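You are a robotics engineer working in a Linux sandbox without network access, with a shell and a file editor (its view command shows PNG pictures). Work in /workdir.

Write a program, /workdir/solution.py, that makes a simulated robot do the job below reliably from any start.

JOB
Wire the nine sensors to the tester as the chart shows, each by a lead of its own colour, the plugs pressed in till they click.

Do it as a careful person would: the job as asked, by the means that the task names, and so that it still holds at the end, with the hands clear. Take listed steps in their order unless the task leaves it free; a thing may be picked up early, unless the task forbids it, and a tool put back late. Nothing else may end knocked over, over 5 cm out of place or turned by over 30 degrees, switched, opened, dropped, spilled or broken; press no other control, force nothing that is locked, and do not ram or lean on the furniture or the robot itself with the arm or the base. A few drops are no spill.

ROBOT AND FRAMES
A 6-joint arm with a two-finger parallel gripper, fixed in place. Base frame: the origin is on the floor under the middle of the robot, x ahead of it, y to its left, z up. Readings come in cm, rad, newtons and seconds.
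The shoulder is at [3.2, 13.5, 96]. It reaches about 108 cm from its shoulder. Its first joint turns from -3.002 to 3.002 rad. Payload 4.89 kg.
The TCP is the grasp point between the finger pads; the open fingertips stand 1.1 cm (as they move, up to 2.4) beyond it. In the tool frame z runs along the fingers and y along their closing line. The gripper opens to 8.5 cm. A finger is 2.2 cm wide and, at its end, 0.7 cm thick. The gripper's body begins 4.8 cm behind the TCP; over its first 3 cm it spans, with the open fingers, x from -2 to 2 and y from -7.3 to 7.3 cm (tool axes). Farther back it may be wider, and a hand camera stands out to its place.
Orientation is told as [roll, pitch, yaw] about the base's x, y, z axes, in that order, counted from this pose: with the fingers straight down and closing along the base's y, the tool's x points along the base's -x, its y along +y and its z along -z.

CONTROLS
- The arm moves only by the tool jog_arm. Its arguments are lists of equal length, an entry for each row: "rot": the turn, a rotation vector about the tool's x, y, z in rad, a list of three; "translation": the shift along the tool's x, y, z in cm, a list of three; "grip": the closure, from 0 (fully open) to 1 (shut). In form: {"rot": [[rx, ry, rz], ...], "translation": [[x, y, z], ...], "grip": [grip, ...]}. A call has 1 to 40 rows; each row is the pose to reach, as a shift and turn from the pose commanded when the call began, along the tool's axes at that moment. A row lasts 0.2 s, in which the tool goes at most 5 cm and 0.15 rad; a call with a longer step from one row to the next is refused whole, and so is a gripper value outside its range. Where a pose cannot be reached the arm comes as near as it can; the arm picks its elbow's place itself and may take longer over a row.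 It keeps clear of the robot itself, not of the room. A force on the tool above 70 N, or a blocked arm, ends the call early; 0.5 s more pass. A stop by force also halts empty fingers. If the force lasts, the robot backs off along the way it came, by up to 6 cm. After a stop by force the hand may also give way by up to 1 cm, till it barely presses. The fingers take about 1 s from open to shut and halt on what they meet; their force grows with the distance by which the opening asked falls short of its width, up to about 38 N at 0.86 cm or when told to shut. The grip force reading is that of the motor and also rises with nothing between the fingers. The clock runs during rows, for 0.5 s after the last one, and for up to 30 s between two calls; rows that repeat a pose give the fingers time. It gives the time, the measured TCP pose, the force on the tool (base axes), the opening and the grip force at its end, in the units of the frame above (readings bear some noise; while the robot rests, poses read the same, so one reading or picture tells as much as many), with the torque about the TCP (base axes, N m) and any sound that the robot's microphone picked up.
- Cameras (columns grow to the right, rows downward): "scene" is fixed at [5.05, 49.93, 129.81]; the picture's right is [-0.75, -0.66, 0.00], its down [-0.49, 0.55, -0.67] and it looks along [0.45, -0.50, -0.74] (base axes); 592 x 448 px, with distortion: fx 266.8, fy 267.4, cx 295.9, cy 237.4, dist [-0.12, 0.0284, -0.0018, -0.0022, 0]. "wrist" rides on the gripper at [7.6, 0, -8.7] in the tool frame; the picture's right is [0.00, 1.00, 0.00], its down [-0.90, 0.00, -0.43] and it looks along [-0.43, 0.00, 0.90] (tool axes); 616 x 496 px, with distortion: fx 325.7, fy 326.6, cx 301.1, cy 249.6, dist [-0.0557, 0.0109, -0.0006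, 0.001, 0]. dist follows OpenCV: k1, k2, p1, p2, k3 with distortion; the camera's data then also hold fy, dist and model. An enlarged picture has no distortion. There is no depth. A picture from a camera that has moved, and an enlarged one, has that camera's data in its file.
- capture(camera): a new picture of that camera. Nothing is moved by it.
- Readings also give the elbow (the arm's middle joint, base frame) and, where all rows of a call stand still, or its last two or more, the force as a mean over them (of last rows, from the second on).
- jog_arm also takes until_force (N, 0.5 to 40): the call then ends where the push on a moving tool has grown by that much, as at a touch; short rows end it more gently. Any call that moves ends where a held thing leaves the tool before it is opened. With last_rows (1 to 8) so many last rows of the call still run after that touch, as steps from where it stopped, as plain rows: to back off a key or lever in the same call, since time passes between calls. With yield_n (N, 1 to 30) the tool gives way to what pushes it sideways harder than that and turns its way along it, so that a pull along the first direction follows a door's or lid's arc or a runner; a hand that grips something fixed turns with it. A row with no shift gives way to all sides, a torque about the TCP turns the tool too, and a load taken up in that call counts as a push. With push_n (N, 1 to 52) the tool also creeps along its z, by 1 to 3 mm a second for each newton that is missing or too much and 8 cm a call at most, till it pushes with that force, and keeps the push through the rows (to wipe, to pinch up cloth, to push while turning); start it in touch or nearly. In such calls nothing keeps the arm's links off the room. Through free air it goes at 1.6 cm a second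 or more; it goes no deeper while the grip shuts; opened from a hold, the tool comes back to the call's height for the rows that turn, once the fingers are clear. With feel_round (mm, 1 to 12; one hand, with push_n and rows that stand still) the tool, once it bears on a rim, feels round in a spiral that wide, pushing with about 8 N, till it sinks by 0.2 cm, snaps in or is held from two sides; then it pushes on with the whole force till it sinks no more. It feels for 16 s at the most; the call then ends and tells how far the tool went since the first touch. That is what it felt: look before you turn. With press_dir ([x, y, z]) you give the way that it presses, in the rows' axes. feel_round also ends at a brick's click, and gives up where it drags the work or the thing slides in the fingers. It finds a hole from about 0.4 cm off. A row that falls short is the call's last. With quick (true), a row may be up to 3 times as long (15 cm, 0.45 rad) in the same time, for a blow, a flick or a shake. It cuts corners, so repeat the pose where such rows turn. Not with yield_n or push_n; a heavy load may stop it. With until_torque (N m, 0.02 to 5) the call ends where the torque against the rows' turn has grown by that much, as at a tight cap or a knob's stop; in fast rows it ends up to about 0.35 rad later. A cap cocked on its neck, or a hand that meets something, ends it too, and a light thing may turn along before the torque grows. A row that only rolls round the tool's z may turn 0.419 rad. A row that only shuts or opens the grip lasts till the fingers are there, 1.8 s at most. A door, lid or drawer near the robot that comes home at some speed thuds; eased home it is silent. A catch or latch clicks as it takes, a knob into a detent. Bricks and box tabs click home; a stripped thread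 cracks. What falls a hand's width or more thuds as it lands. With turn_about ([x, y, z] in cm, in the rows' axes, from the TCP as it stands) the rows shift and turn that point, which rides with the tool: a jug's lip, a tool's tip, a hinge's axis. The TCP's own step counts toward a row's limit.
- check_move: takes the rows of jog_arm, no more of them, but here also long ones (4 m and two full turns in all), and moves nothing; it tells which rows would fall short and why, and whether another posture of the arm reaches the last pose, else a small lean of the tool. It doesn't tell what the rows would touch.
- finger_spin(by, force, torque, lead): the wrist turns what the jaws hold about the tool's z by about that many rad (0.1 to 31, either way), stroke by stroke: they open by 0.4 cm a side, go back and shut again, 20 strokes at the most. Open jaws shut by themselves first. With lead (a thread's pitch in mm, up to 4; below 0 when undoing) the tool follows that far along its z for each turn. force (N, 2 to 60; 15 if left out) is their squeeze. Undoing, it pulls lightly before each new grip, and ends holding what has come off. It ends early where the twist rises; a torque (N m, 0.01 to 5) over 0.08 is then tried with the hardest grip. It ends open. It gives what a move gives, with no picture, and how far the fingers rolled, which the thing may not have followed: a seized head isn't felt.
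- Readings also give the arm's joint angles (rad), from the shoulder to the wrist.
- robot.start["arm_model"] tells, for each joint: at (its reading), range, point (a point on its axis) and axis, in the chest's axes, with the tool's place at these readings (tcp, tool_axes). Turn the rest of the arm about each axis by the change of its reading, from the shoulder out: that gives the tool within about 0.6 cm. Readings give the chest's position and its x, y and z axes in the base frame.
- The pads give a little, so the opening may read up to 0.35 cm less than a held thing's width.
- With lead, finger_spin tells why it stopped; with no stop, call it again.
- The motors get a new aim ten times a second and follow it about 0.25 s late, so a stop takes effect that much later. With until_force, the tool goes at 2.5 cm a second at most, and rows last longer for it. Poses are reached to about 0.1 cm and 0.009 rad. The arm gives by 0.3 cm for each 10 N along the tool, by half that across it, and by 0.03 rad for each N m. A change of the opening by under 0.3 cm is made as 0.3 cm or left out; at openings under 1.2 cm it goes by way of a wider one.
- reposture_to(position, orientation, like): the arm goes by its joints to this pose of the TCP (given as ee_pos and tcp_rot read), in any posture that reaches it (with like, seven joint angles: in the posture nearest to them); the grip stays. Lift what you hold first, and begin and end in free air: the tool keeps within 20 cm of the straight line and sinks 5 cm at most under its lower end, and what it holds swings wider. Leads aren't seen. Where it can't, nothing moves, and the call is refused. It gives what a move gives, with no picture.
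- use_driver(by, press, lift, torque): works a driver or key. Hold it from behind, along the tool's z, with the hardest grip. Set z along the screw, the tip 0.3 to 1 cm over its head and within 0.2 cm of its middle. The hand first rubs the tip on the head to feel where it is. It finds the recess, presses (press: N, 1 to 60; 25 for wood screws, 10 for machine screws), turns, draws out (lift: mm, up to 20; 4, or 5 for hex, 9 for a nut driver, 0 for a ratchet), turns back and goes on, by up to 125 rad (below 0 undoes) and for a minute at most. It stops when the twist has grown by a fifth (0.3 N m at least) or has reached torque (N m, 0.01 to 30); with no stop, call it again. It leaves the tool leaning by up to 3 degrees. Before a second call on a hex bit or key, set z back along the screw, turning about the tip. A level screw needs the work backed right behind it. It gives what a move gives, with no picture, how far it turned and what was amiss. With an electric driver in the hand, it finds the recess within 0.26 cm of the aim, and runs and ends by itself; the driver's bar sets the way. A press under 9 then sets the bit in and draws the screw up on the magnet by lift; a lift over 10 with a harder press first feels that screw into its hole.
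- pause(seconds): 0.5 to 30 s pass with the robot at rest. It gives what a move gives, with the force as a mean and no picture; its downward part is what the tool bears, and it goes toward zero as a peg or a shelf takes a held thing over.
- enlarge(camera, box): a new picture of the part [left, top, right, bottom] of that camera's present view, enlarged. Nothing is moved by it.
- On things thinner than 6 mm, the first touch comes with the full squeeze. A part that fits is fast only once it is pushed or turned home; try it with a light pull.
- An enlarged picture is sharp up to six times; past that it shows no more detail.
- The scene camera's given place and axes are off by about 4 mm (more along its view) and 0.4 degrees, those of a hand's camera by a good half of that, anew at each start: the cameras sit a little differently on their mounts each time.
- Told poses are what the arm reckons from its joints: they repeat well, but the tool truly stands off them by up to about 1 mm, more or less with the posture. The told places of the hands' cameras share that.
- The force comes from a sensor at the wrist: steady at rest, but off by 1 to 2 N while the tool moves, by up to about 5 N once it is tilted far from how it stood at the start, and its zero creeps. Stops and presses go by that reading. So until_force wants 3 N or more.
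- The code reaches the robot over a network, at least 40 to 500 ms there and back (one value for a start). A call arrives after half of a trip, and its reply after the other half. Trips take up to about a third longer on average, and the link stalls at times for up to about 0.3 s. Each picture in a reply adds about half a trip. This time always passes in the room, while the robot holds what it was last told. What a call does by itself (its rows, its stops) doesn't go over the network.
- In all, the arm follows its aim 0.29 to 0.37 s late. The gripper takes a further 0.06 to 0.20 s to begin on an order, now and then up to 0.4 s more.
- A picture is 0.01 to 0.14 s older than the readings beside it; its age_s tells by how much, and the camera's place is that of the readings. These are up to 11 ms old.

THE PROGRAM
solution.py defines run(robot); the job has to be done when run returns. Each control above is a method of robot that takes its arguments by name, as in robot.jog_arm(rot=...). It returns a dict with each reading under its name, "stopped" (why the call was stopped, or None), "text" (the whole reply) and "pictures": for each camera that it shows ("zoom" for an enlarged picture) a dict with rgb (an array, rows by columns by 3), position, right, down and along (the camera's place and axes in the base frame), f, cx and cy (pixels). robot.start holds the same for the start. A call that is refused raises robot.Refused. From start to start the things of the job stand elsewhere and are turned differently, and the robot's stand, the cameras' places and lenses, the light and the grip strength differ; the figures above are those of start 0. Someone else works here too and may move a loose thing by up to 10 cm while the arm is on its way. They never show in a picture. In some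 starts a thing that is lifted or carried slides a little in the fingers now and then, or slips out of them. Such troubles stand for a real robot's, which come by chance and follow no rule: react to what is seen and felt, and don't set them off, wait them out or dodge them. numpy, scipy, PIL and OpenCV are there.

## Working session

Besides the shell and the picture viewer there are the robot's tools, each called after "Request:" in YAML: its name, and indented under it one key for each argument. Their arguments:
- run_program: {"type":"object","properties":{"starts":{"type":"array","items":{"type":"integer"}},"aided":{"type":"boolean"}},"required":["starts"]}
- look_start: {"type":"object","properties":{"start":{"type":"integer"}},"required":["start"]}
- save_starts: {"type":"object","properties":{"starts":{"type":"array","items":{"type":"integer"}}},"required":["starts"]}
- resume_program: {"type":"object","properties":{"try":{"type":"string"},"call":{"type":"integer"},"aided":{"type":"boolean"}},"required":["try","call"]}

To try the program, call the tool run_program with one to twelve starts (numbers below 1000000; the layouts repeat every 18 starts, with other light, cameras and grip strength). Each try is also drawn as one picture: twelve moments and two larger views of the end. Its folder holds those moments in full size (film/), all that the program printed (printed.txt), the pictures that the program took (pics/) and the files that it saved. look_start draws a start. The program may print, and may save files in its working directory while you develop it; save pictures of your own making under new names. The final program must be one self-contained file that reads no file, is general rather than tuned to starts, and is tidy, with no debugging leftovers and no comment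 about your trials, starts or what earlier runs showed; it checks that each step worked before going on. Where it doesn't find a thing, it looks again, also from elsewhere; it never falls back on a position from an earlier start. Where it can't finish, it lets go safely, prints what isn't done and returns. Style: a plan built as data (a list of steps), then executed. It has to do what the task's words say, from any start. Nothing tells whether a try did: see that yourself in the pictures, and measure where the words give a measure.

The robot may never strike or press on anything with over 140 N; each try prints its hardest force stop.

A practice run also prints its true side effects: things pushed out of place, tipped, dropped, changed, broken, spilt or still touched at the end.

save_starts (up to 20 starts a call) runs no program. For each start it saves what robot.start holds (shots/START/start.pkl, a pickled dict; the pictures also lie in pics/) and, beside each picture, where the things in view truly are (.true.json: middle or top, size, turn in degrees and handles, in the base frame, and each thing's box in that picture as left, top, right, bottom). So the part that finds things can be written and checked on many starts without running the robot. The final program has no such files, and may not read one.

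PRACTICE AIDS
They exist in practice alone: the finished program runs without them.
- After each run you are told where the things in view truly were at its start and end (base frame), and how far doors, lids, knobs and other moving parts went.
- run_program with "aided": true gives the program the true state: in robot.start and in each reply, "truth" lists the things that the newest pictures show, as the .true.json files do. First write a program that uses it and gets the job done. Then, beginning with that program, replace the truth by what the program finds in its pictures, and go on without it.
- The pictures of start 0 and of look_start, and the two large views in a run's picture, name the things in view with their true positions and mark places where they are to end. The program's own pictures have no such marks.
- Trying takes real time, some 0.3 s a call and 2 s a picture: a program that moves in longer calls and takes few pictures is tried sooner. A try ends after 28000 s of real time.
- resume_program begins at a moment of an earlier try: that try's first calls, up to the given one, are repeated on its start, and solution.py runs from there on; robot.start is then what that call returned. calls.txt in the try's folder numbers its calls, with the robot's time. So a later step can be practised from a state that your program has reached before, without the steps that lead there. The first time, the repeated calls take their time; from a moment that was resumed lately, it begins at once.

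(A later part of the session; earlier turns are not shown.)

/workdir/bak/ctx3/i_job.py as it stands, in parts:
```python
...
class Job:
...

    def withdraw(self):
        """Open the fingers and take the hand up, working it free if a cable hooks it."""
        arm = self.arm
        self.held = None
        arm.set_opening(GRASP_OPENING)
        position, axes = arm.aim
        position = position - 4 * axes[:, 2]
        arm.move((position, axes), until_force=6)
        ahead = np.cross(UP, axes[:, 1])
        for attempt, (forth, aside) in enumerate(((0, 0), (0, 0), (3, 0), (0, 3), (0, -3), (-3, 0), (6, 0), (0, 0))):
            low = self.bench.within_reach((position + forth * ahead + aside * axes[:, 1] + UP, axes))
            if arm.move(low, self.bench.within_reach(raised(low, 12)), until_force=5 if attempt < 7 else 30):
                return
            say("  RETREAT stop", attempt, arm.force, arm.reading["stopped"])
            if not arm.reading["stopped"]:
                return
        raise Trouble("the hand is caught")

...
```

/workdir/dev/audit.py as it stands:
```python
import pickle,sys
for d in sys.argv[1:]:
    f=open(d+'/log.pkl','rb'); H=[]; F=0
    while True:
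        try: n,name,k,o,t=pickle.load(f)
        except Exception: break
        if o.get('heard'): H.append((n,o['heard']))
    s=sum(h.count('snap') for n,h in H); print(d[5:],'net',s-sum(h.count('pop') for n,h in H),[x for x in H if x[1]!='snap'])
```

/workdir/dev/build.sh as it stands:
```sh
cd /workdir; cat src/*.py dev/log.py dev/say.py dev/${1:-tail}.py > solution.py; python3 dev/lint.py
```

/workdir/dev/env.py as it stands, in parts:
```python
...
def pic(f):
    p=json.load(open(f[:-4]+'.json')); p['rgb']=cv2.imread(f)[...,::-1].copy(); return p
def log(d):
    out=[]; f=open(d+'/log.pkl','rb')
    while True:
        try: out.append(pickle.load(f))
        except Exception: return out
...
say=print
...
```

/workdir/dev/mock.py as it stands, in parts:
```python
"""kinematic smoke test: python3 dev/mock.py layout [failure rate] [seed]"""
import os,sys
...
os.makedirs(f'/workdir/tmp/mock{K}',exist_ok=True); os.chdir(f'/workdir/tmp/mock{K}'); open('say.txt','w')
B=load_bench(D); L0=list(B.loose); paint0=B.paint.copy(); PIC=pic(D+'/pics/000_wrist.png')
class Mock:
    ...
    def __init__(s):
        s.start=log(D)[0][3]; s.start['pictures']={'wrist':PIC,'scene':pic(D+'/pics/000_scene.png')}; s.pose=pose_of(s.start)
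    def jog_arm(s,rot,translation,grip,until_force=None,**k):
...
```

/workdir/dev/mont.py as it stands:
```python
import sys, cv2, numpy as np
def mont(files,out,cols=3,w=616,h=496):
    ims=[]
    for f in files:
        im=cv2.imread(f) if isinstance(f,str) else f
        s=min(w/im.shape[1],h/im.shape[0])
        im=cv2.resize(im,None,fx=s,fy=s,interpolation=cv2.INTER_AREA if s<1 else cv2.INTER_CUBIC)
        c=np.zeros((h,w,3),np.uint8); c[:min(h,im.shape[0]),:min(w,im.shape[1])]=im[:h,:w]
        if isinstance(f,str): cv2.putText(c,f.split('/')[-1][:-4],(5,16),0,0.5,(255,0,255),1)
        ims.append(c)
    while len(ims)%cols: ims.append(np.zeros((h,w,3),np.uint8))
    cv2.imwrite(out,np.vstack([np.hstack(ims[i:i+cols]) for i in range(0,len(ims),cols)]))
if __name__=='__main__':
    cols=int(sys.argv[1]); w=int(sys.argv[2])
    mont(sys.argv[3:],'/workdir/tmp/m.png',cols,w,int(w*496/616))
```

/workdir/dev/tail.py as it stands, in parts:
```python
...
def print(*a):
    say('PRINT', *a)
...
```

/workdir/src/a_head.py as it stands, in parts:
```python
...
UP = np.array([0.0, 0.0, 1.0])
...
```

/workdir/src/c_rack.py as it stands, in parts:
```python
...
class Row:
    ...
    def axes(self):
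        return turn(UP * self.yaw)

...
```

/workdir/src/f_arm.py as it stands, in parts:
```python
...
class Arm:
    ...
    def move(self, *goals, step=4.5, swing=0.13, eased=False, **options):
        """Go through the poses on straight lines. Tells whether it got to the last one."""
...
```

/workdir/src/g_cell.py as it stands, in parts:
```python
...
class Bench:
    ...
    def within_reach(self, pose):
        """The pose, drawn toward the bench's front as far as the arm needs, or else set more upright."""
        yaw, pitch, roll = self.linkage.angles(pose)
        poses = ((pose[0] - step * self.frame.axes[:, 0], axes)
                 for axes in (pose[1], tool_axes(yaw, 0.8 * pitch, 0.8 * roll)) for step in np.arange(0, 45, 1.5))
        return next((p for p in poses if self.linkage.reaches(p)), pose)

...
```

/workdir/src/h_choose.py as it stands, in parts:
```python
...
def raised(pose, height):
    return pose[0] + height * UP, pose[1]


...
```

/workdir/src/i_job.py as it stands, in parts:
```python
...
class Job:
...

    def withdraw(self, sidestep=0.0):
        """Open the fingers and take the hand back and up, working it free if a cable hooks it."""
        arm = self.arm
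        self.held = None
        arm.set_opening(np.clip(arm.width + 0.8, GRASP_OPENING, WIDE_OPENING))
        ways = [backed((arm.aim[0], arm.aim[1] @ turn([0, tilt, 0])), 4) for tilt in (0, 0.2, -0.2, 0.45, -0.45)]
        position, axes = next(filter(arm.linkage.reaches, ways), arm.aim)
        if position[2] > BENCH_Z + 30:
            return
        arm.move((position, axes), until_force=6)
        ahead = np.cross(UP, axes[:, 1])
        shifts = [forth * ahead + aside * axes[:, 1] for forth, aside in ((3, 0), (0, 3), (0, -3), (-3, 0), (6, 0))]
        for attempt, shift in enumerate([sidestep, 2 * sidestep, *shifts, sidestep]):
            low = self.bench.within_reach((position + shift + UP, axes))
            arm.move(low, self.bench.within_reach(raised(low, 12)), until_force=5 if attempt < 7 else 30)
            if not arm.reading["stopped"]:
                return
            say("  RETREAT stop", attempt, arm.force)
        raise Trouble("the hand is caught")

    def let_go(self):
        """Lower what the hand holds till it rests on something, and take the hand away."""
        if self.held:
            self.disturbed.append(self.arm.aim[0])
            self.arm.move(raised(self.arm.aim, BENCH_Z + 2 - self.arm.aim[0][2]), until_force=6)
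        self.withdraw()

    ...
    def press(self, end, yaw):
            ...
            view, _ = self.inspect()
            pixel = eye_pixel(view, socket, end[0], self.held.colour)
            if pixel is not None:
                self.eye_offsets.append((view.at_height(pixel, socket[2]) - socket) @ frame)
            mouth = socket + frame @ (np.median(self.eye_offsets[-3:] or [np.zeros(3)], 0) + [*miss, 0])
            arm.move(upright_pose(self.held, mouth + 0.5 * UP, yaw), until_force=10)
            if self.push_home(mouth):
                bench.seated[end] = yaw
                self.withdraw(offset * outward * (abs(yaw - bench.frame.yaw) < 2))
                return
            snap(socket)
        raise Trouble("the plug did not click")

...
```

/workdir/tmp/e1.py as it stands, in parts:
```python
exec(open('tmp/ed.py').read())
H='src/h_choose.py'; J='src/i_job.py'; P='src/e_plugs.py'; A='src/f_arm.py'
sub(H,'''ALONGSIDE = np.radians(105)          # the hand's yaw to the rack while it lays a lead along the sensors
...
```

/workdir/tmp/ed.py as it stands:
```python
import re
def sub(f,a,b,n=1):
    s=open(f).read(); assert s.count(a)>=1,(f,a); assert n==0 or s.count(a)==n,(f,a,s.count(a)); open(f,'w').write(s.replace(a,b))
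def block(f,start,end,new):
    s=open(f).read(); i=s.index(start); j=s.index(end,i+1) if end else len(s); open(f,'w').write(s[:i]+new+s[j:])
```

Request:
run_program:
  starts: [0,5,13,7]
  aided: true

```text
start 0: the program ran to its end; ended at 1403 s after 524 calls; force stops 0; side effects: none; picture: runs/021_start0/film.png
truly, at the start (base frame, cm): red lead middle [71.4, 18.1, 74.3]; red plug middle [65.7, 10.6, 74.7], turned -117.0 degrees; red plug middle [69.3, 8.9, 74.7], turned -80.0 degrees; yellow lead middle [64.3, 27.4, 74.3]; yellow plug middle [62.3, 18.1, 74.7], turned -91.0 degrees; yellow plug middle [66.3, 18.2, 74.7], turned -55.0 degrees; blue lead middle [65.9, -49.2, 74.3]; red lead middle [82.9, 28.1, 74.3]; red plug middle [78.3, 19.9, 74.7], turned -134.0 degrees; red plug middle [82.1, 18.7, 74.7], turned 93.0 degrees; yellow lead middle [66.4, -12.2, 74.3]; yellow plug middle [61.3, -4.2, 74.7], turned -66.0 degrees; yellow plug middle [65.0, -2.8, 74.7], turned -1.0 degrees; red lead middle [89.2, 28.9, 74.3]; red plug middle [86.6, 19.8, 74.7], turned 45.0 degrees; red plug middle [90.6, 19.6, 74.7], turned -62.0 degrees
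truly, at the end (base frame, cm): red lead middle [78.6, -4.2, 86.6]; red plug middle [75.5, -14.0, 82.0], turned -90.0 degrees; red plug middle [86.0, 2.0, 82.4], turned 71.0 degrees; yellow lead middle [80.0, -11.3, 86.6]; yellow plug middle [86.0, -10.0, 82.4], turned -72.0 degrees; yellow plug middle [75.5, -6.0, 82.0], turned 106.0 degrees; blue lead middle [78.9, -7.3, 86.7]; blue plug middle [75.5, 2.0, 82.0], turned -74.0 degrees; blue plug middle [86.0, -14.0, 82.4], turned 94.0 degrees; red lead middle [80.6, 11.4, 88.3]; red plug middle [75.5, 10.0, 82.0], turned -90.0 degrees; red plug middle [86.0, 6.0, 82.4], turned 69.0 degrees; yellow lead middle [79.4, -10.9, 85.9]; yellow plug middle [86.0, -6.0, 82.4], turned -117.0 degrees; yellow plug middle [75.6, -18.0, 82.1], turned 71.0 degrees; blue lead middle [80.3, -22.9, 88.1]

start 5: the program ran to its end; ended at 1379 s after 499 calls; force stops 0; side effects: none; picture: runs/021_start5/film.png
truly, at the start (base frame, cm): red lead middle [18.5, 49.0, 74.3]; red plug middle [25.8, 42.9, 74.7], turned -27.0 degrees; red plug middle [27.6, 46.4, 74.7], turned 5.0 degrees; yellow lead middle [11.2, 60.8, 74.3]; yellow plug middle [18.7, 55.1, 74.7], turned -26.0 degrees; yellow plug middle [20.4, 58.7, 74.7], turned 10.0 degrees; blue lead middle [61.2, 4.9, 74.3]; blue plug middle [57.3, 13.5, 74.7], turned -77.0 degrees; blue plug middle [61.2, 14.3, 74.7], turned 20.0 degrees; red lead middle [20.9, 70.0, 74.3]; red plug middle [27.5, 63.3, 74.7], turned -35.0 degrees; red plug middle [29.7, 66.7, 74.7], turned 2.0 degrees; yellow lead middle [39.6, 30.8, 74.3]; yellow plug middle [32.3, 36.9, 74.7], turned -49.0 degrees; yellow plug middle [35.4, 39.4, 74.7], turned 16.0 degrees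; blue lead middle [76.5, 19.5, 74.3]
truly, at the end (base frame, cm): red lead middle [48.9, 51.3, 86.5]; red plug middle [48.8, 58.7, 82.5], turned -144.0 degrees; red plug middle [52.6, 40.0, 82.1], turned 150.0 degrees; yellow lead middle [45.2, 52.1, 86.8]; yellow plug middle [38.5, 54.1, 82.1], turned -61.0 degrees; yellow plug middle [51.7, 55.9, 82.4], turned 82.0 degrees; blue lead middle [58.5, 40.3, 86.6]; blue plug middle [58.3, 34.3, 82.0], turned 120.0 degrees; red lead middle [38.2, 61.5, 88.6]; red plug middle [35.7, 56.9, 82.1], turned -44.0 degrees; red plug middle [46.0, 61.5, 82.4], turned 100.0 degrees; yellow lead middle [51.7, 46.0, 86.4]; yellow plug middle [54.5, 53.1, 82.6], turned -87.0 degrees; yellow plug middle [55.5, 37.2, 82.1], turned 119.0 degrees; blue lead middle [50.6, 47.0, 86.6]; blue plug middle [41.4, 51.3, 82.0], turned -44.0 degrees

start 13: the program ran to its end; ended at 1375 s after 517 calls; force stops 0; side effects: none; picture: runs/021_start13/film.png
truly, at the start (base frame, cm): red lead middle [65.1, 8.1, 74.3]; red plug middle [59.5, 0.2, 74.7], turned 57.0 degrees; red plug middle [63.4, -0.6, 74.7], turned -132.0 degrees; yellow lead middle [59.9, 21.9, 74.3]; yellow plug middle [62.1, 12.7, 74.7], turned -65.0 degrees; yellow plug middle [65.7, 14.5, 74.7], turned 22.0 degrees; blue lead middle [65.6, -39.9, 74.3]; blue plug middle [63.6, -31.7, 74.7], turned -124.0 degrees; blue plug middle [67.4, -30.4, 74.7], turned -64.0 degrees; red lead middle [78.6, 18.2, 74.3]; red plug middle [78.1, 8.8, 74.7], turned -82.0 degrees; red plug middle [82.1, 9.5, 74.7], turned -46.0 degrees; yellow lead middle [66.5, -28.4, 74.3]; yellow plug middle [61.6, -20.3, 74.7], turned -52.0 degrees; yellow plug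 middle [65.4, -19.0, 74.7], turned 24.0 degrees; blue lead middle [78.7, -53.7, 74.3]
truly, at the end (base frame, cm): red lead middle [82.0, -15.9, 85.0]; red plug middle [75.5, -24.0, 82.1], turned -104.0 degrees; red plug middle [86.0, -8.0, 82.5], turned -28.0 degrees; yellow lead middle [81.2, -21.1, 85.5]; yellow plug middle [75.5, -16.0, 82.0], turned -105.0 degrees; yellow plug middle [86.0, -20.0, 82.4], turned -171.0 degrees; blue lead middle [80.6, -17.1, 86.1]; blue plug middle [75.5, -8.0, 82.0], turned 0.0 degrees; blue plug middle [86.0, -24.0, 82.4], turned -12.0 degrees; red lead middle [80.5, -3.3, 86.1]; red plug middle [86.0, -4.0, 82.4], turned 175.0 degrees; red plug middle [75.5, 0.0, 82.0], turned 105.0 degrees; yellow lead middle [79.5, -11.3, 84.7]; yellow plug middle [75.5, -3.9, 82.1], turned -74.0 degrees; yellow plug middle [86.0, -12.0, 82.4], turned 99.0 degrees; blue lead middle [81.6, -33.4, 85.3]

start 7: the program ran to its end; ended at 1592 s after 631 calls; force stops 0; side effects: none; picture: runs/021_start7/film.png
truly, at the start (base frame, cm): red lead middle [58.6, 30.0, 74.3]; red plug middle [58.7, 20.6, 74.7], turned -78.0 degrees; red plug middle [62.6, 21.5, 74.7], turned -42.0 degrees; yellow lead middle [69.7, 37.4, 74.3]; yellow plug middle [66.9, 28.4, 74.7], turned -97.0 degrees; yellow plug middle [70.9, 28.0, 74.7], turned -60.0 degrees; blue lead middle [57.1, -21.3, 74.3]; blue plug middle [59.2, -12.1, 74.7], turned -23.0 degrees; blue plug middle [62.8, -13.7, 74.7], turned 9.0 degrees; red lead middle [82.9, 42.7, 74.3]; red plug middle [77.6, 34.6, 74.7], turned 64.0 degrees; red plug middle [81.8, 33.6, 74.7], turned -137.0 degrees; yellow lead middle [63.6, -6.1, 74.3]; yellow plug middle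 [63.8, 3.4, 74.7], turned -81.0 degrees; yellow plug middle [67.5, 1.8, 74.7], turned -69.0 degrees; blue lead middle [81.6, -35.1, 74.7]
truly, at the end (base frame, cm): red lead middle [79.1, 5.5, 86.7]; red plug middle [75.5, -4.0, 82.0], turned -91.0 degrees; red plug middle [86.0, 12.0, 82.4], turned 71.0 degrees; yellow lead middle [79.7, 8.9, 86.7]; yellow plug middle [75.4, 15.9, 82.1], turned -105.0 degrees; yellow plug middle [86.0, 8.0, 82.4], turned 74.0 degrees; blue lead middle [80.3, 1.3, 85.9]; blue plug middle [86.0, -4.0, 82.4], turned 3.0 degrees; blue plug middle [75.5, 11.9, 82.1], turned 74.0 degrees; red lead middle [78.2, 15.5, 86.3]; red plug middle [75.5, 8.0, 82.0], turned -165.0 degrees; red plug middle [86.0, 20.0, 82.4], turned 87.0 degrees; yellow lead middle [80.5, -1.1, 83.4]; yellow plug middle [86.0, 4.0, 82.6], turned -19.0 degrees; yellow plug middle [75.5, -8.1, 82.1], turned 74.0 degrees; blue lead middle [81.3, -5.4, 90.3]
```

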